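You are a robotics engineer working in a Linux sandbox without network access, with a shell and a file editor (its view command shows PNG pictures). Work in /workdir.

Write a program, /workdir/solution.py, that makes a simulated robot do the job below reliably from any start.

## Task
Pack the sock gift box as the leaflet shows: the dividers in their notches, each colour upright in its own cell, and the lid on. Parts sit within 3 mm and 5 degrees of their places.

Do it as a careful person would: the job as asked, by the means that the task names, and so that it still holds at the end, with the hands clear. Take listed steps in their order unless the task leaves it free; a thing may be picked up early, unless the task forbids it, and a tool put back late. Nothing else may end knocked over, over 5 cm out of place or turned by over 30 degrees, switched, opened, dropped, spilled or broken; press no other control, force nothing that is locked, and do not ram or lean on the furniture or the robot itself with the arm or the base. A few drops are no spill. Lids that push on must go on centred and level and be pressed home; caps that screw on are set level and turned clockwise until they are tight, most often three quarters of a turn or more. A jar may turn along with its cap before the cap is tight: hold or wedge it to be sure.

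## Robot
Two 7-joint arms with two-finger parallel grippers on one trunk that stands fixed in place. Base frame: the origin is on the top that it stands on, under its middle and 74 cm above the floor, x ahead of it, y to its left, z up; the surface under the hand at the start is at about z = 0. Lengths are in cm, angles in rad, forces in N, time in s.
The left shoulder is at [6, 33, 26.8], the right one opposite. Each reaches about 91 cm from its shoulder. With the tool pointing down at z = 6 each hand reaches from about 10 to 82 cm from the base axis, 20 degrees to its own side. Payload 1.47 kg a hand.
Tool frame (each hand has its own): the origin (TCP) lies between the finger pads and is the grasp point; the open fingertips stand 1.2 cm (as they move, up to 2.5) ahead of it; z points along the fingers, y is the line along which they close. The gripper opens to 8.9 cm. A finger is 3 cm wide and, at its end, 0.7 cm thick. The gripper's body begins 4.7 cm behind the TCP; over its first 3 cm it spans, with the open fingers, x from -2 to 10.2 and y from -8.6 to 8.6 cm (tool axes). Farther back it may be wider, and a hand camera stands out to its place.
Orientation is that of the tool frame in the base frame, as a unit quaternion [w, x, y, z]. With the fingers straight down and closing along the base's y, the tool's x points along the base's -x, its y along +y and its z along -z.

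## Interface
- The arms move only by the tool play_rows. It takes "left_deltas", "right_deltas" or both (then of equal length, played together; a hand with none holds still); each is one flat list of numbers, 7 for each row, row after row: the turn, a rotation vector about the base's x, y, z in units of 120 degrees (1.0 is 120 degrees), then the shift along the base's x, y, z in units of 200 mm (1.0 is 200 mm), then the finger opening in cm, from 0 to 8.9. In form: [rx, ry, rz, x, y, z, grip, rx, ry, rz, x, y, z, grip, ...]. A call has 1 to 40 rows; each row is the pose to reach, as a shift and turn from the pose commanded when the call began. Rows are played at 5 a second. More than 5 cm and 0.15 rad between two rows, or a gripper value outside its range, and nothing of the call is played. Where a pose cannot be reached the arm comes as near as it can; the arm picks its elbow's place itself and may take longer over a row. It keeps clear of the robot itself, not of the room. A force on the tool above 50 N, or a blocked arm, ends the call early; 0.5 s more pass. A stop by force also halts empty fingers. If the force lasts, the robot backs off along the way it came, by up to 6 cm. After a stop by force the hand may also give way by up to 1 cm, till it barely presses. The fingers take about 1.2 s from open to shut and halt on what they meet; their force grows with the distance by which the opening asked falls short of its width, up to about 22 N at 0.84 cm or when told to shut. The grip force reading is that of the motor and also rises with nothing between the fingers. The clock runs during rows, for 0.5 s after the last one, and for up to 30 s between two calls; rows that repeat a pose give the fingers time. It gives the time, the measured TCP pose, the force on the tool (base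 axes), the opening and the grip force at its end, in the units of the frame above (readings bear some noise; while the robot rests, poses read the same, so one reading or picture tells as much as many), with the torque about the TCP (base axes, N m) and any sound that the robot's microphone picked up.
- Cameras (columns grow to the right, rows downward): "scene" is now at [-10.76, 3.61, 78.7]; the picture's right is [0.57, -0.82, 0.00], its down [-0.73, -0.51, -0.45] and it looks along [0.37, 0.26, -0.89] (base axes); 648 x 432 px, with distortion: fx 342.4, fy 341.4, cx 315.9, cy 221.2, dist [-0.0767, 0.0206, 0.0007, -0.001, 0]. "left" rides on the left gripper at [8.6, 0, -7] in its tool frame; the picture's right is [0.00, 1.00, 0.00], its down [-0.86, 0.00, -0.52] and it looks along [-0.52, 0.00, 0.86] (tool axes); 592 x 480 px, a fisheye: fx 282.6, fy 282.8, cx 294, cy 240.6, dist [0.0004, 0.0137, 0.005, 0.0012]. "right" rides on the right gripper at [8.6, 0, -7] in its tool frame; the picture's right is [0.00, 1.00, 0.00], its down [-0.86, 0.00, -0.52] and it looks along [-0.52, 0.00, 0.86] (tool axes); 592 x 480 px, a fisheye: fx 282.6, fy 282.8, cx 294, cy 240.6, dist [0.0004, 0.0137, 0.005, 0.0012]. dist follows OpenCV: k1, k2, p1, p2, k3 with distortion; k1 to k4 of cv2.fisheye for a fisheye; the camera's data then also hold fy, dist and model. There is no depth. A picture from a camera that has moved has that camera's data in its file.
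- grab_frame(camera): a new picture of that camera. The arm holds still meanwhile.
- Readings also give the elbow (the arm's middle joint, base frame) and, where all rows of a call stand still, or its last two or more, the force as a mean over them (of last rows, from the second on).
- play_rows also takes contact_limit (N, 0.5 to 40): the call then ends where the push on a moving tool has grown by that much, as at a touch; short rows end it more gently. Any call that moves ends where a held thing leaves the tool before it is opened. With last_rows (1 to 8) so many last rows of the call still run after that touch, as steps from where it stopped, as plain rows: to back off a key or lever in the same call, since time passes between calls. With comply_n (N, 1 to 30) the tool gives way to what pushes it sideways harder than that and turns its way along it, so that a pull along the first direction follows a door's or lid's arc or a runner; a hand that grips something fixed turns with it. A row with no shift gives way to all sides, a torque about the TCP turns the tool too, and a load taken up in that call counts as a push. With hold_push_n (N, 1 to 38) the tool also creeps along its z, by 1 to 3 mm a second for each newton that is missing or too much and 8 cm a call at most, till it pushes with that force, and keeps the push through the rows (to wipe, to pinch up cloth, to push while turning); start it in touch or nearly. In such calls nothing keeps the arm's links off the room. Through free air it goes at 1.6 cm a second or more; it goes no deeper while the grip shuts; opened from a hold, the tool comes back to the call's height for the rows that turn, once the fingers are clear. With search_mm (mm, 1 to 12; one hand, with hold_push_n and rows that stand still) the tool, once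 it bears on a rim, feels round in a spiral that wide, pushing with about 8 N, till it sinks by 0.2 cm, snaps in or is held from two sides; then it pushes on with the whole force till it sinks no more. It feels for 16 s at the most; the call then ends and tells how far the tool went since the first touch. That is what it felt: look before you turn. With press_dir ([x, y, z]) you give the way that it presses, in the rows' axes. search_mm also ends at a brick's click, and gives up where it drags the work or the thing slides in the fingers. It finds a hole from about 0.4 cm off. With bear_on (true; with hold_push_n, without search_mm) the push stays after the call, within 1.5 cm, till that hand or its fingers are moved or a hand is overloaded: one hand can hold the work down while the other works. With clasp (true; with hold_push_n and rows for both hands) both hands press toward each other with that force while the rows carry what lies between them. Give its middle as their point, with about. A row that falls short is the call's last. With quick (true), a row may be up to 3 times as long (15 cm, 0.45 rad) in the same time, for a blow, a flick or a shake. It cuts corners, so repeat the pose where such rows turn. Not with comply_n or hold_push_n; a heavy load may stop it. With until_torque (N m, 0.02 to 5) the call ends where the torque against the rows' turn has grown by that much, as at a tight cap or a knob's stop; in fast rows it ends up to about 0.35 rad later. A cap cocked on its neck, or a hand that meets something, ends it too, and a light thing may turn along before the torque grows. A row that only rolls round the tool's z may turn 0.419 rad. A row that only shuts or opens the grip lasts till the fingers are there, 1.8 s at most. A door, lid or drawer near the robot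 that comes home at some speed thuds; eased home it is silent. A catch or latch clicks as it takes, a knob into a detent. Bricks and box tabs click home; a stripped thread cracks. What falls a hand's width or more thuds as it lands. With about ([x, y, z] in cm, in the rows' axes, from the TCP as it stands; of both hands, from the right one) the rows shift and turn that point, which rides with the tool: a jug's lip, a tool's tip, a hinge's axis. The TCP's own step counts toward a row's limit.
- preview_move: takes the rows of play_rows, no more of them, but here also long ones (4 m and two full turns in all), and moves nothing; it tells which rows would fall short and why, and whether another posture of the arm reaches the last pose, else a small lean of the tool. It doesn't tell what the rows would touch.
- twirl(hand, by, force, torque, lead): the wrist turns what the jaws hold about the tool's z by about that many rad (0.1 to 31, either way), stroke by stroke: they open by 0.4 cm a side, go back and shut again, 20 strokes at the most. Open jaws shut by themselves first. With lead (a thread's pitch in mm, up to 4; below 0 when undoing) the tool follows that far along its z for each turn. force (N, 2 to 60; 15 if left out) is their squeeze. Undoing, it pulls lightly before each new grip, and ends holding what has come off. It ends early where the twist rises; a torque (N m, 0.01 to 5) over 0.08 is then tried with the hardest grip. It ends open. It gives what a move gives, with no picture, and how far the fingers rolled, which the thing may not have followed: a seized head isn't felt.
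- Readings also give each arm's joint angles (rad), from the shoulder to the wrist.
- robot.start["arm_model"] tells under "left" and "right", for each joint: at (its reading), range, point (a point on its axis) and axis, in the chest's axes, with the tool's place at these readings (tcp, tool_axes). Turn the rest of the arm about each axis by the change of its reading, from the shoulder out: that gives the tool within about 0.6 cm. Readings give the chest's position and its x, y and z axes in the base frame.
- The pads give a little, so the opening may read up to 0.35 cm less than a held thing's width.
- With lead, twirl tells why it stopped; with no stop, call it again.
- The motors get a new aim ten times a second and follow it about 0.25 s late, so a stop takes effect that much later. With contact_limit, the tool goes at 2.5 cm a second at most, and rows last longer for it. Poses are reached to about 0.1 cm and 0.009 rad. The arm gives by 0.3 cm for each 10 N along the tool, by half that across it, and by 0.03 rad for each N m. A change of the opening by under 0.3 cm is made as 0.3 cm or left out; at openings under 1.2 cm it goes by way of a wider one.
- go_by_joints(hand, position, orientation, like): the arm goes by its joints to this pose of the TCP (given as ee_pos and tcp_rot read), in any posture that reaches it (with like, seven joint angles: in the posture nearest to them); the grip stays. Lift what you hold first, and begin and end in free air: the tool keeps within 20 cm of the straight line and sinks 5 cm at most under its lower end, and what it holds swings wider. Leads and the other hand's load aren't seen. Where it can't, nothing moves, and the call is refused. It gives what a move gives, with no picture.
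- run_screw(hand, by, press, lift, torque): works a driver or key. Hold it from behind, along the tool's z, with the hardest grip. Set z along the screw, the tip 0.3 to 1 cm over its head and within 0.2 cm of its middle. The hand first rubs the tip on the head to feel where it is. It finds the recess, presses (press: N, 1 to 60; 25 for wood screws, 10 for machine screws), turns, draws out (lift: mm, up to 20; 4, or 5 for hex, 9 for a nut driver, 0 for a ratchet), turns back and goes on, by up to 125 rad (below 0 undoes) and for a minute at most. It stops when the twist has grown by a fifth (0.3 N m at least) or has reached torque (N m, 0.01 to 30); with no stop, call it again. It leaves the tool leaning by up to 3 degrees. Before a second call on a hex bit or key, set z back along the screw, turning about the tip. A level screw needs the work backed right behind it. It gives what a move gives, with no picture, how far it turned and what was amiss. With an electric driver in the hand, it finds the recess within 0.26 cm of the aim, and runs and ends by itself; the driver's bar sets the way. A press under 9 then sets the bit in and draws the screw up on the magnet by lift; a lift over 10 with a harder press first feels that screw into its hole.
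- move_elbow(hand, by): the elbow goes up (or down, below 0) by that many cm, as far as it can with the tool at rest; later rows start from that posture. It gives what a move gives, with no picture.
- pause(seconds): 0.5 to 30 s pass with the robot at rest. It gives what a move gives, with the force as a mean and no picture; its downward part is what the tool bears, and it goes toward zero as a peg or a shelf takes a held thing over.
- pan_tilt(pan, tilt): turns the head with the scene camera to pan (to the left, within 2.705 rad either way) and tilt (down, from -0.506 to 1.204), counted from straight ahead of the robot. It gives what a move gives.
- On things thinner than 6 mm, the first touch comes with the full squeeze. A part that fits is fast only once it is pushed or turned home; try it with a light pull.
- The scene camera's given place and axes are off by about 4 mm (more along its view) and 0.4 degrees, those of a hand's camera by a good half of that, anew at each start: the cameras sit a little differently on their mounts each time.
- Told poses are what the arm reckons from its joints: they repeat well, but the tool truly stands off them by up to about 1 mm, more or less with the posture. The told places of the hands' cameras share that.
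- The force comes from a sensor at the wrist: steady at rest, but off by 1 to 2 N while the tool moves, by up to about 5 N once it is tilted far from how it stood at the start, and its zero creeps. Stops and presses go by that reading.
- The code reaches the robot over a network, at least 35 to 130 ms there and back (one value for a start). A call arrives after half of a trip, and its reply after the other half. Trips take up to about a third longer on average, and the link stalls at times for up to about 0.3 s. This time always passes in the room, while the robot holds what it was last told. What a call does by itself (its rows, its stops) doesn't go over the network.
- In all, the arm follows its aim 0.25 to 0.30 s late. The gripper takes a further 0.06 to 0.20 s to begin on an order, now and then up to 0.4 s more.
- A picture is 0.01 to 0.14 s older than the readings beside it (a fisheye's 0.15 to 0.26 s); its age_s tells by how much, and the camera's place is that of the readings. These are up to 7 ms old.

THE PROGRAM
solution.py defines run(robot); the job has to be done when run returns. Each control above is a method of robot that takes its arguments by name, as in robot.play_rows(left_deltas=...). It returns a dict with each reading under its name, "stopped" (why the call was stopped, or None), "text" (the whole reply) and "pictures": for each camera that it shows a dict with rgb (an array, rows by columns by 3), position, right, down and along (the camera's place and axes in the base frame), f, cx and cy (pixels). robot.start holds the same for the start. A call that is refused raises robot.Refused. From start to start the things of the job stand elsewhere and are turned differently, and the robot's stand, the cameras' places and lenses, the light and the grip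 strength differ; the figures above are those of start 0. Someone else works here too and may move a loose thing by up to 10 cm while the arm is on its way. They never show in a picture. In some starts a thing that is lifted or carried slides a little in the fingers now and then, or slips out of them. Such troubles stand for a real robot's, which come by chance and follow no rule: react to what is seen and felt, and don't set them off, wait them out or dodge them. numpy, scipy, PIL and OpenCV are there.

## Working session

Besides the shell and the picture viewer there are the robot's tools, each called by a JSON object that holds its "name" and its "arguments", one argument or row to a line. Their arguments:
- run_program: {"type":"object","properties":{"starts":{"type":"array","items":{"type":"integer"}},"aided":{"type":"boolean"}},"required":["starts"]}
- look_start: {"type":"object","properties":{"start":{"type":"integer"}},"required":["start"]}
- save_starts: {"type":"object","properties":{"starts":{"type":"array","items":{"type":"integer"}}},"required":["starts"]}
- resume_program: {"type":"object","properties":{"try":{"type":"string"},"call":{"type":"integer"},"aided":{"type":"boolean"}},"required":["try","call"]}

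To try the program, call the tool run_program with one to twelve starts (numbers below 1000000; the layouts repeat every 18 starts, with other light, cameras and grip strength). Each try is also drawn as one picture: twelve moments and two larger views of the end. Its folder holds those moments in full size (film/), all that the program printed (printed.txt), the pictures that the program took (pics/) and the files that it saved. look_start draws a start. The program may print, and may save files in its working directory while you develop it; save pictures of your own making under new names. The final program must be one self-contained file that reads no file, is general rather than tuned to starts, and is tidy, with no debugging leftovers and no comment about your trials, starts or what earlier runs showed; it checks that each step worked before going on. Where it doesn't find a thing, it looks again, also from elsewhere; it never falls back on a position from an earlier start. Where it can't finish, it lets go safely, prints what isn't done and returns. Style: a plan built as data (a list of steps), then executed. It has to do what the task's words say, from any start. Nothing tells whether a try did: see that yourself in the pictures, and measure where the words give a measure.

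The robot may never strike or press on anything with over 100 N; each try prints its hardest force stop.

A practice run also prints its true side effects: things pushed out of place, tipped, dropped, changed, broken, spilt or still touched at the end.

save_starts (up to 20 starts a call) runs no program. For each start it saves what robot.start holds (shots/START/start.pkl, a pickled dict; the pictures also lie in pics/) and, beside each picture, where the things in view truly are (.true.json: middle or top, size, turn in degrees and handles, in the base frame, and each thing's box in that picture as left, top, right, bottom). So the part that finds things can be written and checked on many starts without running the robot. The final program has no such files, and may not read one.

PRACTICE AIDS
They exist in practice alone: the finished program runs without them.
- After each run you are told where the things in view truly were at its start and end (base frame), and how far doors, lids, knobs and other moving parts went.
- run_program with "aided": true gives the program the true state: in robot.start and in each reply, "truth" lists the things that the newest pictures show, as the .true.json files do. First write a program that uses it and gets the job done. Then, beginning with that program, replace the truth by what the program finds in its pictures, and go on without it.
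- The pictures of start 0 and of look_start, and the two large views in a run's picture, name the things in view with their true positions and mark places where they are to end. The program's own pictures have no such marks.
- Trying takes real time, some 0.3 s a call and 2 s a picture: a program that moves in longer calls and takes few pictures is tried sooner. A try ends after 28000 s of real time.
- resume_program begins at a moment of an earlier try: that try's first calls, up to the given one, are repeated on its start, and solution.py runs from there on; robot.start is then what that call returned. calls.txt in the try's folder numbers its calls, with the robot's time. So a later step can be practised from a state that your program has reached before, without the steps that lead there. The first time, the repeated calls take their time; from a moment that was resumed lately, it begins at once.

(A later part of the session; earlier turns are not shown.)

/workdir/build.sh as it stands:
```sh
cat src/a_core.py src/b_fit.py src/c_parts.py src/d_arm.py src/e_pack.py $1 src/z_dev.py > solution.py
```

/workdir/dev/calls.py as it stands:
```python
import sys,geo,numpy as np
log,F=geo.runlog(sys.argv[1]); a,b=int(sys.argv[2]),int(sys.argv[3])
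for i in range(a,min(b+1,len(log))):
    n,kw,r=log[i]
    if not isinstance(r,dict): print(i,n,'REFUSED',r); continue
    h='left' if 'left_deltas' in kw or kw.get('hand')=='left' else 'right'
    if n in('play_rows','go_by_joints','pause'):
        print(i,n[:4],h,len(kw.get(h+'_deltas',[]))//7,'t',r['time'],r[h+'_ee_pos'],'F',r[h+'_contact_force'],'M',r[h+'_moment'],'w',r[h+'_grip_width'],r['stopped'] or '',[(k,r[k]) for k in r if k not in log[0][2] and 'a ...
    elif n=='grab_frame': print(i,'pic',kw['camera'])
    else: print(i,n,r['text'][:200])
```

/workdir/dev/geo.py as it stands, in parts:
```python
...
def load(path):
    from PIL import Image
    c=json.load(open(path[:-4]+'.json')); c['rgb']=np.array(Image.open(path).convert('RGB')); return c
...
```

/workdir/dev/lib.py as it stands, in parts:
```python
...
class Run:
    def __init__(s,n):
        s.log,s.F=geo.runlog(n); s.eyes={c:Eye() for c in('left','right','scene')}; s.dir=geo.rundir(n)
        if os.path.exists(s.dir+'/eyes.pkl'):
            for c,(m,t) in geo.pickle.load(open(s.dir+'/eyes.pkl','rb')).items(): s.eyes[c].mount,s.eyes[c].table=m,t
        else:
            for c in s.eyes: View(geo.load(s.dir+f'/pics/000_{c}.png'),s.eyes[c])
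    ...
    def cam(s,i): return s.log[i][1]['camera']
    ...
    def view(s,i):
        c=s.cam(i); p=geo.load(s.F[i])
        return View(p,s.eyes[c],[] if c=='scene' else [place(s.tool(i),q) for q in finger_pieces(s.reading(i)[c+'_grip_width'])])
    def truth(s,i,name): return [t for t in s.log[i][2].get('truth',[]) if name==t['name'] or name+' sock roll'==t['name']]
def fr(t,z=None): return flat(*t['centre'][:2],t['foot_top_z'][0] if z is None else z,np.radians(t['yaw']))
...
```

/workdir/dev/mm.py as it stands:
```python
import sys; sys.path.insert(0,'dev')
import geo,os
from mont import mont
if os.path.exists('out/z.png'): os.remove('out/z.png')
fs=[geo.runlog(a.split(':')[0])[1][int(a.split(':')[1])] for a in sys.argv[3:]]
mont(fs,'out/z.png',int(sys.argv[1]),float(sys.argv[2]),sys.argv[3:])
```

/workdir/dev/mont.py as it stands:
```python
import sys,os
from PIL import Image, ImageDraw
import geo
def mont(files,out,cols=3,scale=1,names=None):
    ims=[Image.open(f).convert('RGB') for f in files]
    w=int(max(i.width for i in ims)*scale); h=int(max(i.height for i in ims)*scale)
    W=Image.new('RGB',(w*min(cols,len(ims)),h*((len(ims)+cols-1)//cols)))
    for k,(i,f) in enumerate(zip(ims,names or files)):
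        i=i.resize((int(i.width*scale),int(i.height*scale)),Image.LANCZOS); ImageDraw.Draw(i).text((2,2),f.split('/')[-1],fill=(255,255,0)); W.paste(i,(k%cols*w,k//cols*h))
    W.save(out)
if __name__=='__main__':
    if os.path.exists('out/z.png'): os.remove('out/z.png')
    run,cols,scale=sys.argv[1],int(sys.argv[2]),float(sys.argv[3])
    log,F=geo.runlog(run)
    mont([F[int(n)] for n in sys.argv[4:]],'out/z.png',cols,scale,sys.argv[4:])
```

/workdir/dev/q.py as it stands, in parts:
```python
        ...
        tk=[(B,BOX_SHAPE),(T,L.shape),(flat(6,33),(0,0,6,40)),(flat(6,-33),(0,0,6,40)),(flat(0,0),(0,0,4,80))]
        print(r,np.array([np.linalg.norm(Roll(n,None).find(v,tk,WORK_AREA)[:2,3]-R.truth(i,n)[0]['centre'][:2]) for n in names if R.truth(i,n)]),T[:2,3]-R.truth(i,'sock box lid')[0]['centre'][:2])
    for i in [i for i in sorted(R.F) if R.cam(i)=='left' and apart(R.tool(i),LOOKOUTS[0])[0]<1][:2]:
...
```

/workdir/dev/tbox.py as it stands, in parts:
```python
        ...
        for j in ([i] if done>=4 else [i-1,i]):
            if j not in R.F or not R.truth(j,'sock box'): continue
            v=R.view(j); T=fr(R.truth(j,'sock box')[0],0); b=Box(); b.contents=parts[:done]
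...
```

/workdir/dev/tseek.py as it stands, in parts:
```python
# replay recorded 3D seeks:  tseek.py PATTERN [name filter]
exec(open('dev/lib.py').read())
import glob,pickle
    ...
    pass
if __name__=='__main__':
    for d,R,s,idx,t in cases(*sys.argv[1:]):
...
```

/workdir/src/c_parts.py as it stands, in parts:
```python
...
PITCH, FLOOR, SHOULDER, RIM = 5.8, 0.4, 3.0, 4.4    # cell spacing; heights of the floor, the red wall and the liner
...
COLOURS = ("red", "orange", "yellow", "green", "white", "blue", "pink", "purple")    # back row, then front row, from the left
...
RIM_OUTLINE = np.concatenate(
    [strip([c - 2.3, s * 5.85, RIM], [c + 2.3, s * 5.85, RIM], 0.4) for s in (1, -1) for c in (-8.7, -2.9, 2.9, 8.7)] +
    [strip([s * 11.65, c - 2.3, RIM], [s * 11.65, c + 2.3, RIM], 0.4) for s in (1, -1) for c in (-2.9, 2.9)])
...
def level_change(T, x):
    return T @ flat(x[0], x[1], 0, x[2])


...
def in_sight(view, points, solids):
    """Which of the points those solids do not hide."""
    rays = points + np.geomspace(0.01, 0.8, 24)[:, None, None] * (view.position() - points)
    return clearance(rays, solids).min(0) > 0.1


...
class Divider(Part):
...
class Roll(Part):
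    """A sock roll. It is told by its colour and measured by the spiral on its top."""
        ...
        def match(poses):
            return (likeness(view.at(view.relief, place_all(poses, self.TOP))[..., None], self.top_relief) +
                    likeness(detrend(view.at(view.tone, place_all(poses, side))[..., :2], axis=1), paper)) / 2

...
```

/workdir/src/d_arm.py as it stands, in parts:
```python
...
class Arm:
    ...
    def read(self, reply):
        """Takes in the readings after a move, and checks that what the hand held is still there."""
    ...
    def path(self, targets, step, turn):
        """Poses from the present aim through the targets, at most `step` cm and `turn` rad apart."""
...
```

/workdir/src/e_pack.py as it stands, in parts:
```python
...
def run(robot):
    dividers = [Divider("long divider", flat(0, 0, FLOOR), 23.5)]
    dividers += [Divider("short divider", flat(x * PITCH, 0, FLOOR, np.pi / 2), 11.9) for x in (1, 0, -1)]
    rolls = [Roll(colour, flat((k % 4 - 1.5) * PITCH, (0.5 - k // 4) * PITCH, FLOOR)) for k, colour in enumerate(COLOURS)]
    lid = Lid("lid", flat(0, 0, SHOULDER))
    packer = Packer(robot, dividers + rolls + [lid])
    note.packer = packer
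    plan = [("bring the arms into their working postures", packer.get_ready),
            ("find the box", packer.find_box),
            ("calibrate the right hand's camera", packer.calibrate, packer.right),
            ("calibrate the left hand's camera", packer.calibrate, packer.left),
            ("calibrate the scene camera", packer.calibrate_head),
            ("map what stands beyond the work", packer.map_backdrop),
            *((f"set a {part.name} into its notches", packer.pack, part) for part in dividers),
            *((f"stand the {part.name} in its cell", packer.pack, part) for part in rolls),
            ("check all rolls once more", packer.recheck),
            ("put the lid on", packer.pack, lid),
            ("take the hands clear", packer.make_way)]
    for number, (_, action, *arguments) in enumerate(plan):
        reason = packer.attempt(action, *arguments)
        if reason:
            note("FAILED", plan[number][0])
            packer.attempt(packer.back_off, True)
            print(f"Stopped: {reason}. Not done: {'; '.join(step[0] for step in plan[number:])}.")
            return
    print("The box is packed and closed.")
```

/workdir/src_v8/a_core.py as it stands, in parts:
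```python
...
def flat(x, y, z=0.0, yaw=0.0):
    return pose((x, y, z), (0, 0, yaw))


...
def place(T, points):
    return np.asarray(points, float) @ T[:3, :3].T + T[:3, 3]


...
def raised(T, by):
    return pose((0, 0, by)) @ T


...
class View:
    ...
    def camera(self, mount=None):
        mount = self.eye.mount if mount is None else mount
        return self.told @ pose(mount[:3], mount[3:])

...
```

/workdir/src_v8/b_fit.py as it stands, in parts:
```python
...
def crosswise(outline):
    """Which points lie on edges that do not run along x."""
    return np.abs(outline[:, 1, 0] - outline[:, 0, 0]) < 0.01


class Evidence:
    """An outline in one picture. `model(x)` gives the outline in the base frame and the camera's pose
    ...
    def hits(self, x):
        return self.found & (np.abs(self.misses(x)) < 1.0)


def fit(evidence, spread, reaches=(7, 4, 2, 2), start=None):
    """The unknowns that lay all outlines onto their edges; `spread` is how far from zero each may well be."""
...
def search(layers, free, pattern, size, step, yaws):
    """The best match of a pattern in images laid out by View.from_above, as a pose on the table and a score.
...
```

```bash
cd /workdir; python dev/calls.py 35_71 526 536 j | cut -c1-220; python - <<'E'
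import sys,glob,pickle,os
for d in sorted(glob.glob('runs/0[123]*')):
    if not os.path.exists(d+'/log.pkl'): continue
    log=pickle.load(open(d+'/log.pkl','rb'))
    for i,(n,kw,r) in enumerate(log):
        if n=='go_by_joints' and kw['hand']=='right':
            j=i-1
            while not(isinstance(log[j][2],dict) and 'left_ee_pos' in log[j][2]): j-=1
            p=log[j][2]; h=kw['hand']
            if 4.5<p['right_grip_width']<4.9 and kw['position'][1]>-30: print(d[5:],i,p[h+'_ee_pos'],[round(x,1) for x in kw['position']],kw['like'],'->',(r[h+'_joint angles'],round(r['time']-p['time'],1)) if isinstance(r,dict) else r[:60])
E
python dev/calls.py 35_69 510 527 | cut -c1-150;  sed -n '/^50[0-9]/,/^527/p' runs/035_start69/notes.txt | cut -c1-200
```

```text
526 play right 3 t 1161.7 [37.05, 12.84, 6.93] F [-0.7, 0.9, 4.0] M [-0.13, 0.04, -0.02] w 4.77   [0.48, 0.421, 0.478, 2.136, -0.368, 0.394, 1.67]
527 play right 11 t 1164.6 [37.04, 12.82, 14.58] F [0.3, 0.5, -0.7] M [-0.07, 0.02, 0.01] w 4.77   [0.398, 0.26, 0.586, 2.103, -0.197, 0.571, 1.55]
528 play right 25 t 1170.3 [36.9, -41.27, 27.99] F [-0.3, 0.3, -0.3] M [-0.04, -0.06, 0.0] w 4.77   [-0.269, -0.541, 0.005, 2.389, 0.003, 1.297, 0.0]
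529 go_by_joints REFUSED it found no way there; nothing moved
530 play right 9 t 1172.9 [32.98, -19.11, 29.95] F [-0.2, 0.6, -0.4] M [-0.1, -0.04, 0.01] w 4.77   [-0.066, -0.67, 0.4, 2.368, 0.25, 1.41, 0.478]
531 go_by_joints REFUSED it found no way there; nothing moved
532 play right 7 t 1175.1 [30.55, -5.84, 32.0] F [0.0, 0.4, -0.3] M [-0.07, -0.01, 0.0] w 4.77   [-0.019, -0.518, 0.665, 2.143, 0.318, 1.428, 0.798]
533 go_by_joints REFUSED it found no way there; nothing moved
534 play right 5 t 1176.9 [29.14, 2.08, 34.02] F [-0.3, 0.6, -0.5] M [-0.1, -0.05, 0.01] w 4.77   [-0.077, -0.347, 0.888, 1.922, 0.272, 1.449, 1.014]
535 paus right 0 t 1179.0 [29.14, 2.09, 34.01] F [-0.2, 0.5, -0.5] M [-0.08, -0.03, 0.0] w 4.77   [-0.077, -0.347, 0.888, 1.922, 0.272, 1.449, 1.014]
536 play left 3 t 1180.3 [11.19, 62.51, 22.01] F [-0.2, -0.2, 0.4] M [0.04, -0.03, 0.0] w 0.0   [0.216, -0.443, -1.283, 2.154, 2.676, -1.164, 0.117]
033_start67 458 [36.91, -41.24, 28.0] [27.0, 14.0, 32.5] [1.14, 0, 0, 2.4, 0, -0.9, 0] -> it found no way there; nothing moved
033_start67 462 [36.91, -41.24, 28.0] [27.0, 14.0, 32.5] [1.14, 0, 0, 2.4, 0, -0.9, 0] -> it found no way there; nothing moved
033_start67 594 [36.9, -41.3, 28.09] [27.0, 14.0, 32.5] [1.14, 0, 0, 2.4, 0, -0.9, 0] -> it found no way there; nothing moved
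035_start71 529 [36.9, -41.27, 27.99] [27.0, 14.0, 32.5] [2.4, 1.1, -1.6, 2.7, -0.2, -1.4, 1.2] -> it found no way there; nothing moved
035_start71 531 [32.98, -19.11, 29.95] [27.0, 14.0, 32.5] [2.4, 1.1, -1.6, 2.7, -0.2, -1.4, 1.2] -> it found no way there; nothing moved
035_start71 533 [30.55, -5.84, 32.0] [27.0, 14.0, 32.5] [2.4, 1.1, -1.6, 2.7, -0.2, -1.4, 1.2] -> it found no way there; nothing moved
035_start71 539 [36.89, -41.25, 28.04] [27.0, 14.0, 32.5] [2.4, 1.1, -1.6, 2.7, -0.2, -1.4, 1.2] -> it found no way there; nothing moved
035_start71 541 [32.96, -19.13, 30.01] [27.0, 14.0, 32.5] [2.4, 1.1, -1.6, 2.7, -0.2, -1.4, 1.2] -> it found no way there; nothing moved
035_start71 543 [30.58, -5.84, 32.01] [27.0, 14.0, 32.5] [2.4, 1.1, -1.6, 2.7, -0.2, -1.4, 1.2] -> it found no way there; nothing moved
510 play left 7 t 1084.4 [22.85, 19.08, 11.69] F [0.2, -1.4, 0.4] M [0.22, 0.03, -0.01] w 4.01  
511 play left 16 t 1087.7 [22.8, 19.07, 9.79] F [0.5, -1.7, 1.3] M [0.34, 0.17, 0.05] w 4.01 stopped in row 14 (left hand): the force on the tool chan
512 play left 5 t 1089.0 [22.84, 19.05, 9.78] F [0.4, -0.3, 2.8] M [-0.16, 0.12, -0.01] w 4.01 stopped in row 4 (left hand): the force on the tool cha
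513 play left 3 t 1090.6 [22.82, 19.05, 9.78] F [0.7, -1.1, 0.8] M [0.17, 0.1, 0.0] w 4.37  
514 play left 3 t 1092.2 [22.82, 19.05, 9.77] F [0.5, -1.1, 0.8] M [0.18, 0.08, -0.01] w 6.48  
515 play left 7 t 1094.2 [22.85, 19.05, 16.77] F [0.5, -1.1, 0.6] M [0.18, 0.07, -0.01] w 6.43  
516 pic left
517 play left 23 t 1100.5 [11.27, 62.54, 21.99] F [0.6, -1.2, 0.9] M [0.19, 0.08, -0.01] w 6.48  
518 go_b left 0 t 1101.8 [11.28, 62.54, 22.01] F [0.4, -1.6, 0.9] M [0.25, 0.05, -0.01] w 6.43  
519 pic scene
520 paus right 0 t 1104.5 [36.94, -41.29, 28.01] F [-0.3, 0.0, 0.1] M [-0.01, -0.05, 0.0] w 0.0  
521 play left 3 t 1105.6 [11.28, 62.52, 22.0] F [0.3, -1.4, 0.9] M [0.23, 0.04, 0.0] w 6.43  
522 play right 3 t 1106.8 [36.94, -41.29, 28.01] F [-0.3, 0.3, -0.1] M [-0.05, -0.05, 0.0] w 0.0  
523 play left 23 t 1112.0 [22.84, 19.09, 16.0] F [0.6, -1.3, 0.7] M [0.2, 0.09, -0.01] w 6.43  
524 pic left
525 play left 23 t 1118.7 [11.2, 62.52, 22.0] F [0.5, -1.5, 0.6] M [0.23, 0.08, 0.0] w 6.48  
526 pic scene
527 paus right 0 t 1122.5 [36.93, -41.29, 28.01] F [0.0, 0.1, 0.0] M [-0.03, -0.01, 0.0] w 0.0  
509     box [0.45] [ 0.01 -0.03]
509     support 0.90
509   in hand [-0.03 -0.01 -0.01] 0.4 err [ 0.11  0.03 -0.07] tilt 0 vs 0.5
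519     box [0.41] [ 0.08 -0.26]
519 TROUBLE the box is not in sight
526 TROUBLE the box is not in sight
533     box [0.42] [ 0.09 -0.16]
533 TROUBLE the box is not in sight
540     box [0.42] [ 0.08 -0.22]
540 TROUBLE the box is not in sight
547 TROUBLE the box is not in sight
547 FAILED put the lid on
```

```bash
cd /workdir; python - <<'E'
import glob,re
for d in sorted(glob.glob('runs/0[123]*/notes.txt')):
    L=open(d).read().split('\n'); k=[i for i,l in enumerate(L) if re.match(r'\d+ lid left',l)]
    if k:
        print(d[5:-10],' '.join((m[1] if m else 'T') for l in L[k[0]:] for m in [re.search(r'box \[([\d.]+)\]',l)] if m or 'not in sight' in l), end=' | ')
E
python dev/mm.py 2 1 35_69:509 35_69:516 35_69:524 35_69:526
```

```text
012_start0  | 012_start1  | 012_start3  | 012_start4  | 014_start1  | 014_start4  | 014_start5  | 016_start0  | 016_start5  | 017_start2  | 017_start3  | 017_start6  | 017_start7  | 017_start9  | 018_start10  | 018_start11 T | 018_start12  | 018_start6  | 018_start7  | 018_start8  | 019_start11  | 019_start13  | 019_start15  | 019_start16  | 019_start17  | 020_start18  | 020_start19  | 023_start21  | 023_start22  | 024_start38  | 024_start39  | 024_start40  | 024_start41  | 024_start42  | 024_start43  | 024_start44  | 024_start45  | 024_start46  | 024_start47  | 029_start12  | 029_start17  | 029_start3  | 029_start5  | 031_start103  | 033_start63 0.52 0.41 0.42 T 0.50 | 033_start64 0.53 0.51 T 0.61 | 033_start65 0.98 0.52 0.70 T 0.52 | 033_start68 0.90 0.52 0.40 T 0.66 | 035_start62 0.90 0.47 0.45 0.53 0.54 T 0.55 | 035_start69 0.79 0.45 0.41 T T 0.42 T 0.42 T T | 035_start70 0.56 0.58 T 0.41 | 
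```

View /workdir/out/z.png

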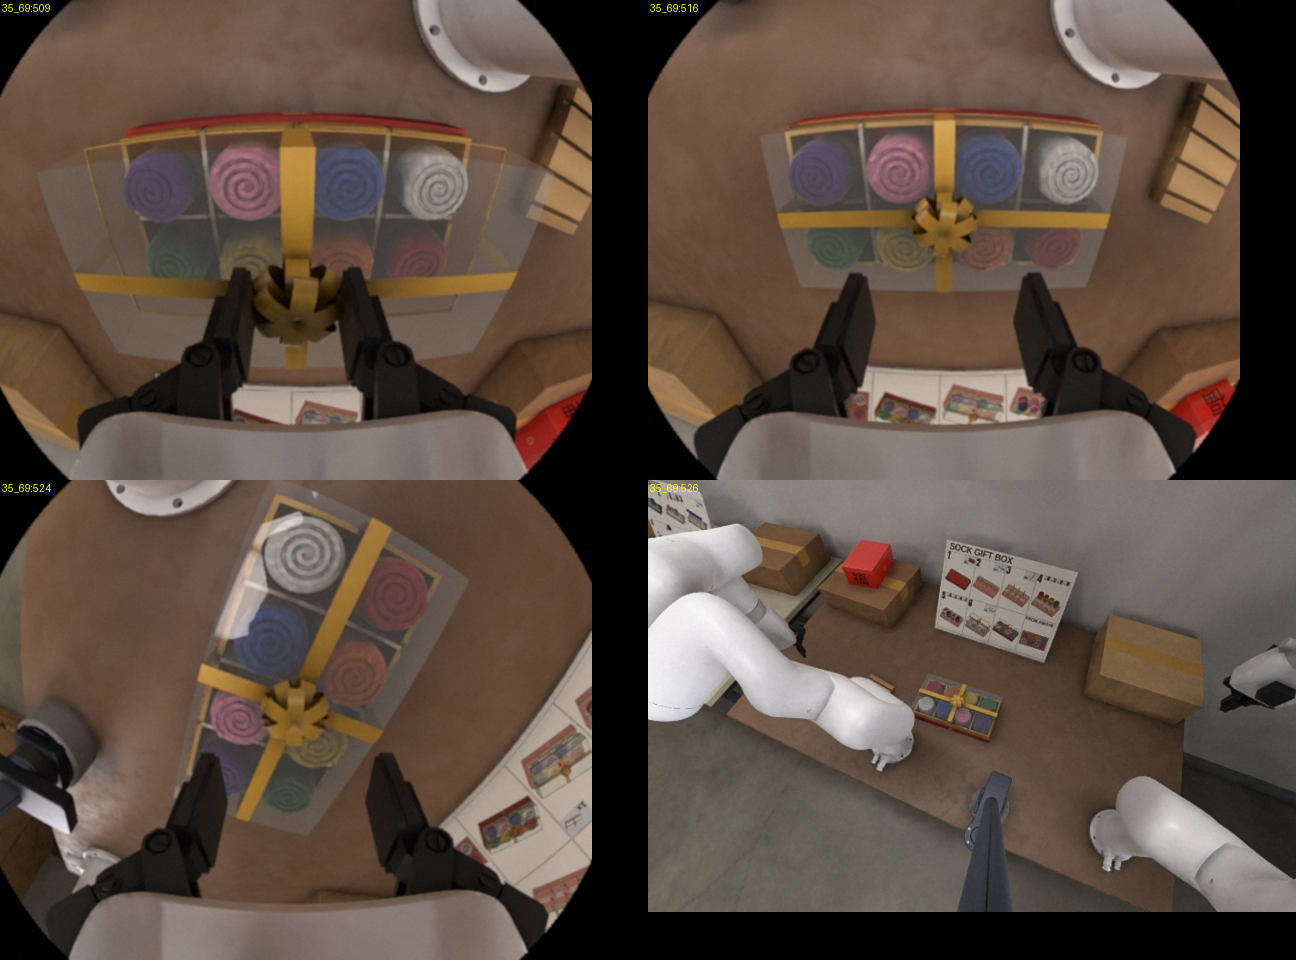

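```bash
cd /workdir; sh build.sh; cat > dev/tlid.py <<'E'
exec(open('dev/lib.py').read())
import glob,re
dividers = [Divider("long divider", flat(0, 0, FLOOR), 23.5)]+[Divider("short divider", flat(x * PITCH, 0, FLOOR, np.pi / 2), 11.9) for x in (1, 0, -1)]
rolls = [Roll(colour, flat((k % 4 - 1.5) * PITCH, (0.5 - k // 4) * PITCH, FLOOR)) for k, colour in enumerate(COLOURS)]
def cases():
  for d in sorted(glob.glob('runs/0[23]*/notes.txt')):
    L=open(d).read().split('\n'); k=[int(l.split()[0]) for l in L if re.match(r'\d+ lid left',l)]
    if not k or not os.path.exists(d[:-9]+'eyes.pkl'): continue
    R=Run(d[6:8]+'_'+d[:-10].split('start')[1])
    for i in sorted(R.F):
        if i>k[0] and R.cam(i)=='left':
            b=R.truth(i,'sock box'); l=R.truth(i,'sock box lid')
            if b and l and np.hypot(*np.subtract(b[0]['centre'],l[0]['centre'])[:2])<1.5: yield d[5:-10],R,i,b[0],l[0]
if __name__=='__main__':
  for d,R,i,b,l in cases():
    v=R.view(i); G=fr(b,0); out=[]
    tops=[place(p.seat,p.top) for p in dividers]; outline=np.concatenate([RIM_OUTLINE,*tops])
    outline=outline[in_sight(v,place(G,outline[:,0]),[(G@p.seat,p.shape) for p in rolls])]
    for contrast in (0.12,0.06,0.04):
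        rim=Evidence(v,v.rgb[...,1],lambda x:(place(level_change(G,x),outline)+x[3]*Z,v.camera()),contrast)
        x=fit([rim],[1,1,.1,.03],(10,7,4,2,2)); h=rim.hits(x); kinds=[crosswise(outline),~crosswise(outline)]
        s=[h[k].sum()/max(rim.inside[k].sum(),30) for k in kinds]
        bad=0
        for sh in ((2.2,0),(-2.2,0),(0,2.2),(0,-2.2),(4,3)):
            y=fit([rim],[1,1,.1,.03],(10,7,4,2,2),[*sh,0,0]); h2=rim.hits(y)
            if np.hypot(*(y-x)[:2])>.4: bad=max(bad,min(h2[k].sum()/max(rim.inside[k].sum(),30) for k in kinds))
        out.append('%.2f %.2f %3d bad %.2f (%5.2f %5.2f)'%(*s,h.sum(),bad,*x[:2]))
    print(d[1:3],d[9:],i,l['centre'][2],' | '.join(out))
E
python dev/tlid.py
```

```text
20 18 685 10.7 0.55 0.78 226 bad 0.06 (-0.06  0.05) | 0.58 0.78 231 bad 0.15 (-0.06  0.05) | 0.59 0.78 232 bad 0.14 (-0.06  0.05)
20 18 692 6.2 0.33 0.84 200 bad 0.16 (-0.06  0.03) | 0.37 0.88 214 bad 0.19 (-0.06  0.03) | 0.40 0.89 220 bad 0.21 (-0.06  0.03)
20 19 556 6.2 0.49 0.83 235 bad 0.31 ( 0.06 -0.15) | 0.50 0.88 247 bad 0.21 ( 0.06 -0.15) | 0.53 0.89 254 bad 0.27 ( 0.06 -0.15)
23 21 491 10.7 0.57 0.58 194 bad 0.08 ( 0.09  0.01) | 0.58 0.61 199 bad 0.12 ( 0.09  0.02) | 0.60 0.61 204 bad 0.19 ( 0.09  0.02)
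23 21 498 6.2 0.29 0.79 187 bad 0.29 ( 0.06  0.03) | 0.36 0.88 213 bad 0.22 ( 0.06  0.03) | 0.43 0.88 226 bad 0.22 ( 0.06  0.03)
23 22 560 10.7 0.53 0.80 219 bad 0.30 (-0.02  0.05) | 0.56 0.82 226 bad 0.14 (-0.02  0.05) | 0.59 0.82 231 bad 0.20 (-0.02  0.05)
23 22 567 6.2 0.29 0.70 169 bad 0.27 (-0.03  0.04) | 0.38 0.84 208 bad 0.18 (-0.03  0.04) | 0.42 0.85 217 bad 0.26 (-0.03  0.04)
24 38 375 10.6 0.51 0.59 182 bad 0.08 (-0.13 -0.09) | 0.56 0.65 200 bad 0.14 (-0.13 -0.09) | 0.57 0.65 202 bad 0.30 (-0.13 -0.09)
24 38 382 6.2 0.28 0.66 159 bad 0.26 (-0.13 -0.04) | 0.35 0.75 188 bad 0.31 (-0.13 -0.04) | 0.39 0.81 203 bad 0.21 (-0.13 -0.04)
24 39 360 10.6 0.56 0.79 222 bad 0.30 (-0.12 -0.01) | 0.56 0.83 228 bad 0.31 (-0.12 -0.01) | 0.56 0.83 229 bad 0.15 (-0.12 -0.01)
24 39 367 6.2 0.29 0.70 170 bad 0.14 (-0.12 -0.01) | 0.35 0.85 204 bad 0.16 (-0.12 -0.01) | 0.36 0.86 208 bad 0.20 (-0.12 -0.01)
24 40 328 10.6 0.52 0.84 222 bad 0.08 ( 0.01 -0.04) | 0.56 0.85 231 bad 0.11 ( 0.01 -0.04) | 0.56 0.85 231 bad 0.15 ( 0.01 -0.04)
24 40 335 6.2 0.31 0.67 166 bad 0.19 ( 0.02 -0.03) | 0.32 0.87 202 bad 0.24 ( 0.02 -0.03) | 0.34 0.90 210 bad 0.25 ( 0.03 -0.03)
24 41 383 10.7 0.45 0.64 180 bad 0.08 (-0.03  0.10) | 0.45 0.66 183 bad 0.10 (-0.04  0.10) | 0.46 0.68 186 bad 0.13 (-0.04  0.10)
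24 41 390 6.2 0.23 0.84 183 bad 0.19 ( 0.03  0.06) | 0.39 0.89 220 bad 0.24 (-0.00  0.06) | 0.39 0.89 220 bad 0.25 (-0.00  0.06)
24 42 343 10.5 0.54 0.80 222 bad 0.09 ( 0.14  0.11) | 0.57 0.82 230 bad 0.12 ( 0.14  0.11) | 0.57 0.82 230 bad 0.15 ( 0.14  0.11)
24 42 345 10.7 0.49 0.83 223 bad 0.10 ( 0.13  0.08) | 0.58 0.83 238 bad 0.13 ( 0.13  0.08) | 0.58 0.83 240 bad 0.15 ( 0.13  0.08)
24 42 352 6.2 0.33 0.77 186 bad 0.18 ( 0.16  0.01) | 0.38 0.88 212 bad 0.22 ( 0.16  0.01) | 0.40 0.88 216 bad 0.27 ( 0.16  0.01)
24 43 350 10.6 0.56 0.85 240 bad 0.06 ( 0.04 -0.12) | 0.58 0.85 244 bad 0.30 ( 0.04 -0.12) | 0.59 0.85 246 bad 0.13 ( 0.04 -0.12)
24 43 357 6.2 0.31 0.78 185 bad 0.29 ( 0.00 -0.11) | 0.36 0.87 210 bad 0.33 ( 0.00 -0.11) | 0.37 0.87 213 bad 0.23 ( 0.00 -0.11)
24 44 375 10.6 0.48 0.76 203 bad 0.26 (-0.12 -0.08) | 0.55 0.78 217 bad 0.12 (-0.12 -0.08) | 0.55 0.80 221 bad 0.15 (-0.12 -0.08)
24 44 382 6.2 0.31 0.80 188 bad 0.17 (-0.09 -0.08) | 0.37 0.85 208 bad 0.23 (-0.09 -0.08) | 0.38 0.87 211 bad 0.28 (-0.09 -0.08)
24 45 378 10.6 0.53 0.59 185 bad 0.10 ( 0.02  0.03) | 0.56 0.61 192 bad 0.17 ( 0.02  0.03) | 0.57 0.62 197 bad 0.19 ( 0.02  0.03)
24 45 385 6.2 0.28 0.75 176 bad 0.30 ( 0.05  0.00) | 0.34 0.77 189 bad 0.23 ( 0.05  0.00) | 0.38 0.77 198 bad 0.28 ( 0.05  0.00)
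24 46 346 10.6 0.46 0.76 200 bad 0.30 (-0.17 -0.04) | 0.57 0.79 223 bad 0.12 (-0.17 -0.05) | 0.57 0.79 224 bad 0.18 (-0.17 -0.05)
24 46 353 6.2 0.34 0.81 195 bad 0.29 (-0.14 -0.02) | 0.38 0.87 213 bad 0.18 (-0.15 -0.02) | 0.42 0.88 224 bad 0.21 (-0.15 -0.02)
24 47 343 10.5 0.55 0.76 217 bad 0.09 (-0.00  0.10) | 0.56 0.77 221 bad 0.11 (-0.00  0.10) | 0.57 0.78 224 bad 0.15 (-0.00  0.10)
24 47 350 6.2 0.29 0.77 180 bad 0.19 ( 0.01  0.08) | 0.38 0.87 214 bad 0.21 ( 0.01  0.08) | 0.42 0.89 223 bad 0.21 ( 0.01  0.08)
29 12 42 10.6 0.19 0.38  96 bad 0.05 (-0.04 -0.15) | 0.19 0.39  97 bad 0.08 (-0.04 -0.15) | 0.20 0.39  98 bad 0.10 (-0.04 -0.15)
29 12 49 6.2 0.14 0.62 141 bad 0.13 (-0.11 -0.05) | 0.15 0.64 146 bad 0.13 (-0.11 -0.05) | 0.15 0.65 148 bad 0.14 (-0.10 -0.05)
29 17 43 10.6 0.24 0.45 143 bad 0.19 (-0.18 -0.08) | 0.26 0.46 147 bad 0.19 (-0.18 -0.08) | 0.27 0.47 152 bad 0.20 (-0.18 -0.08)
29 17 50 6.2 0.30 0.57 193 bad 0.08 (-0.17 -0.08) | 0.32 0.59 200 bad 0.10 (-0.17 -0.08) | 0.33 0.60 203 bad 0.13 (-0.17 -0.08)
29 3 42 10.6 0.19 0.41 102 bad 0.04 (-0.06 -0.02) | 0.19 0.41 102 bad 0.06 (-0.06 -0.02) | 0.20 0.42 105 bad 0.10 (-0.06 -0.03)
29 3 49 6.2 0.17 0.62 145 bad 0.13 (-0.10  0.03) | 0.18 0.64 151 bad 0.13 (-0.10  0.03) | 0.19 0.65 155 bad 0.16 (-0.10  0.03)
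29 5 40 10.6 0.20 0.43 128 bad 0.08 ( 0.03  0.05) | 0.21 0.44 133 bad 0.19 ( 0.03  0.05) | 0.21 0.45 134 bad 0.19 ( 0.03  0.05)
29 5 47 6.2 0.26 0.59 194 bad 0.11 ( 0.03 -0.04) | 0.29 0.59 198 bad 0.11 ( 0.03 -0.04) | 0.30 0.60 203 bad 0.12 ( 0.03 -0.04)
31 103 415 10.6 0.49 0.82 218 bad 0.10 ( 0.02 -0.02) | 0.58 0.82 233 bad 0.19 ( 0.01 -0.02) | 0.61 0.83 240 bad 0.24 ( 0.01 -0.02)
31 103 422 6.2 0.33 0.73 182 bad 0.21 ( 0.03 -0.03) | 0.35 0.82 200 bad 0.27 ( 0.03 -0.03) | 0.40 0.82 210 bad 0.30 ( 0.03 -0.03)
33 63 942 10.6 0.52 0.62 189 bad 0.09 ( 0.05  0.05) | 0.56 0.61 193 bad 0.12 ( 0.05  0.05) | 0.56 0.61 193 bad 0.16 ( 0.05  0.05)
33 63 949 6.2 0.33 0.83 199 bad 0.29 ( 0.03  0.09) | 0.35 0.84 205 bad 0.21 ( 0.03  0.09) | 0.38 0.85 210 bad 0.24 ( 0.03  0.09)
33 63 957 6.2 0.70 0.49 230 bad 0.12 ( 0.04  0.08) | 0.72 0.56 251 bad 0.16 ( 0.04  0.08) | 0.74 0.59 260 bad 0.18 ( 0.04  0.08)
33 64 510 10.6 0.54 0.60 189 bad 0.10 (-0.08  0.04) | 0.56 0.63 197 bad 0.14 (-0.08  0.04) | 0.56 0.63 199 bad 0.15 (-0.08  0.04)
33 64 517 6.2 0.31 0.86 201 bad 0.19 (-0.19  0.02) | 0.37 0.90 220 bad 0.24 (-0.19  0.02) | 0.36 0.92 221 bad 0.26 (-0.19  0.02)
33 64 525 6.2 0.65 0.62 239 bad 0.21 (-0.22  0.05) | 0.74 0.72 274 bad 0.24 (-0.22  0.05) | 0.74 0.78 288 bad 0.26 (-0.22  0.05)
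33 65 512 10.8 0.52 0.89 230 bad 0.08 (-0.01 -0.04) | 0.56 0.89 236 bad 0.12 (-0.01 -0.04) | 0.56 0.89 237 bad 0.14 (-0.01 -0.04)
33 65 519 6.2 0.33 0.86 199 bad 0.30 (-0.00 -0.00) | 0.38 0.88 211 bad 0.26 (-0.01 -0.00) | 0.40 0.89 217 bad 0.28 (-0.01 -0.00)
33 65 527 6.2 0.77 0.52 249 bad 0.13 (-0.02 -0.03) | 0.79 0.56 263 bad 0.18 (-0.02 -0.03) | 0.82 0.58 273 bad 0.20 (-0.02 -0.03)
33 68 539 10.7 0.52 0.65 195 bad 0.08 (-0.02 -0.00) | 0.58 0.66 206 bad 0.14 (-0.02 -0.00) | 0.58 0.66 206 bad 0.17 (-0.02 -0.00)
33 68 546 6.2 0.33 0.64 167 bad 0.21 (-0.03 -0.03) | 0.39 0.66 181 bad 0.27 (-0.03 -0.03) | 0.42 0.66 186 bad 0.29 (-0.03 -0.03)
33 68 554 6.2 0.66 0.77 253 bad 0.21 (-0.05 -0.05) | 0.68 0.81 264 bad 0.23 (-0.05 -0.05) | 0.70 0.83 270 bad 0.24 (-0.05 -0.05)
35 62 496 10.5 0.47 0.57 170 bad 0.08 ( 0.07 -0.11) | 0.55 0.59 187 bad 0.13 ( 0.07 -0.11) | 0.56 0.59 189 bad 0.17 ( 0.07 -0.11)
35 62 498 10.7 0.45 0.65 186 bad 0.29 ( 0.07 -0.13) | 0.57 0.66 208 bad 0.11 ( 0.07 -0.13) | 0.59 0.65 210 bad 0.14 ( 0.07 -0.13)
35 62 505 6.2 0.30 0.68 166 bad 0.27 ( 0.06 -0.12) | 0.38 0.80 199 bad 0.22 ( 0.06 -0.12) | 0.41 0.83 210 bad 0.22 ( 0.06 -0.12)
35 62 513 6.2 0.64 0.55 219 bad 0.10 ( 0.05 -0.13) | 0.72 0.70 261 bad 0.13 ( 0.05 -0.13) | 0.74 0.78 282 bad 0.16 ( 0.05 -0.14)
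35 69 509 10.7 0.45 0.66 184 bad 0.07 ( 0.07  0.04) | 0.56 0.69 207 bad 0.09 ( 0.06  0.04) | 0.57 0.70 211 bad 0.14 ( 0.06  0.04)
35 69 516 6.2 0.32 0.68 171 bad 0.17 ( 0.08  0.03) | 0.36 0.84 206 bad 0.22 ( 0.08  0.03) | 0.38 0.87 214 bad 0.23 ( 0.08  0.03)
35 69 524 6.2 0.62 0.38 189 bad 0.12 ( 0.08  0.05) | 0.69 0.41 208 bad 0.18 ( 0.07  0.05) | 0.70 0.42 212 bad 0.21 ( 0.07  0.05)
35 69 531 6.2 0.61 0.37 184 bad 0.13 ( 0.06  0.05) | 0.69 0.40 204 bad 0.16 ( 0.06  0.05) | 0.70 0.40 206 bad 0.22 ( 0.06  0.05)
35 69 538 6.2 0.64 0.37 189 bad 0.13 ( 0.07  0.06) | 0.70 0.41 208 bad 0.18 ( 0.07  0.06) | 0.71 0.42 213 bad 0.20 ( 0.07  0.06)
35 69 545 6.2 0.59 0.39 186 bad 0.11 ( 0.08  0.05) | 0.68 0.42 206 bad 0.17 ( 0.07  0.05) | 0.70 0.43 212 bad 0.22 ( 0.07  0.05)
35 70 468 10.6 0.56 0.84 229 bad 0.31 ( 0.02 -0.00) | 0.56 0.87 233 bad 0.15 ( 0.02 -0.00) | 0.56 0.89 236 bad 0.18 ( 0.02 -0.00)
35 70 475 6.2 0.33 0.69 175 bad 0.25 (-0.02  0.00) | 0.35 0.89 211 bad 0.30 (-0.02  0.00) | 0.38 0.89 218 bad 0.32 (-0.01  0.00)
35 70 483 6.2 0.73 0.42 218 bad 0.12 ( 0.02  0.02) | 0.76 0.45 231 bad 0.20 ( 0.02  0.02) | 0.78 0.47 238 bad 0.23 ( 0.02  0.01)
```

```bash
cd /workdir; cat > dev/tlid2.py <<'E'
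__name__='x'
exec(open('dev/tlid.py').read())
res=[]
for d,R,i,b,l in cases():
    if d.startswith('029'): continue
    v=R.view(i); G=fr(b,0); out=[]; T=flat(*l['centre'][:2],l['centre'][2]-3.2,np.radians(l['yaw'])); TOP=4.4
    tops=[place(p.seat,p.top) for p in dividers]
    A=[(T,(12.3,.7,0,TOP)),(T,(.7,6.5,0,TOP)),(raised(T,TOP),(0,0,2.2,3))]
    B=[(raised(T,TOP-.7),(12.3,.7,0,1.4)),(raised(T,TOP-.7),(.7,6.5,0,1.4)),(raised(T,TOP),(0,0,2.2,3))]
    row=[]
    for cov,contrast in ((A,.12),(A,.06),(B,.06),(None,.06)):
        outline=np.concatenate([RIM_OUTLINE,*tops]) if cov else RIM_OUTLINE
        outline=outline[in_sight(v,place(G,outline[:,0]),[(G@p.seat,p.shape) for p in rolls]+(cov or []))]
        rim=Evidence(v,v.rgb[...,1],lambda x:(place(level_change(G,x),outline)+x[3]*Z,v.camera()),contrast)
        x=fit([rim],[1,1,.1,.03],(10,7,4,2,2)); h=rim.hits(x); kinds=[crosswise(outline),~crosswise(outline)]
        s=[h[k].sum()/max(rim.inside[k].sum(),30) for k in kinds]
        bad=0
        for sh in ((2.2,0),(-2.2,0),(0,2.2),(0,-2.2),(4,3),(5.8,0)):
            y=fit([rim],[1,1,.1,.03],(10,7,4,2,2),[*sh,0,0]); h2=rim.hits(y)
            if np.hypot(*(y-x)[:2])>.4: bad=max(bad,min(h2[k].sum()/max(rim.inside[k].sum(),30) for k in kinds))
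        row.append([*s,h.sum(),bad,np.hypot(*x[:2])])
    res.append(row)
res=np.array(res)
for k in range(4): print(np.percentile(res[:,k],[0,10,50,100],axis=0).T,'\n')
E
python dev/tlid2.py
```

```text
[[  0.694   0.807   0.926   1.   ]
 [  0.634   0.706   0.915   1.   ]
 [123.    142.    158.    201.   ]
 [  0.161   0.205   0.258   0.571]
 [  0.007   0.033   0.092   0.227]] 

[[  0.694   0.895   0.982   1.   ]
 [  0.634   0.722   0.931   1.   ]
 [127.    144.    164.    206.   ]
 [  0.193   0.228   0.348   0.626]
 [  0.007   0.032   0.091   0.224]] 

[[  0.764   0.888   0.97    1.   ]
 [  0.613   0.714   0.928   1.   ]
 [155.    176.4   190.    240.   ]
 [  0.202   0.251   0.317   0.614]
 [  0.006   0.03    0.09    0.224]] 

[[  0.4     0.433   0.857   0.933]
 [  0.508   0.618   0.831   0.975]
 [ 88.     98.4   125.    147.   ]
 [  0.233   0.3     0.393   0.667]
 [  0.008   0.026   0.071   0.202]] 
```

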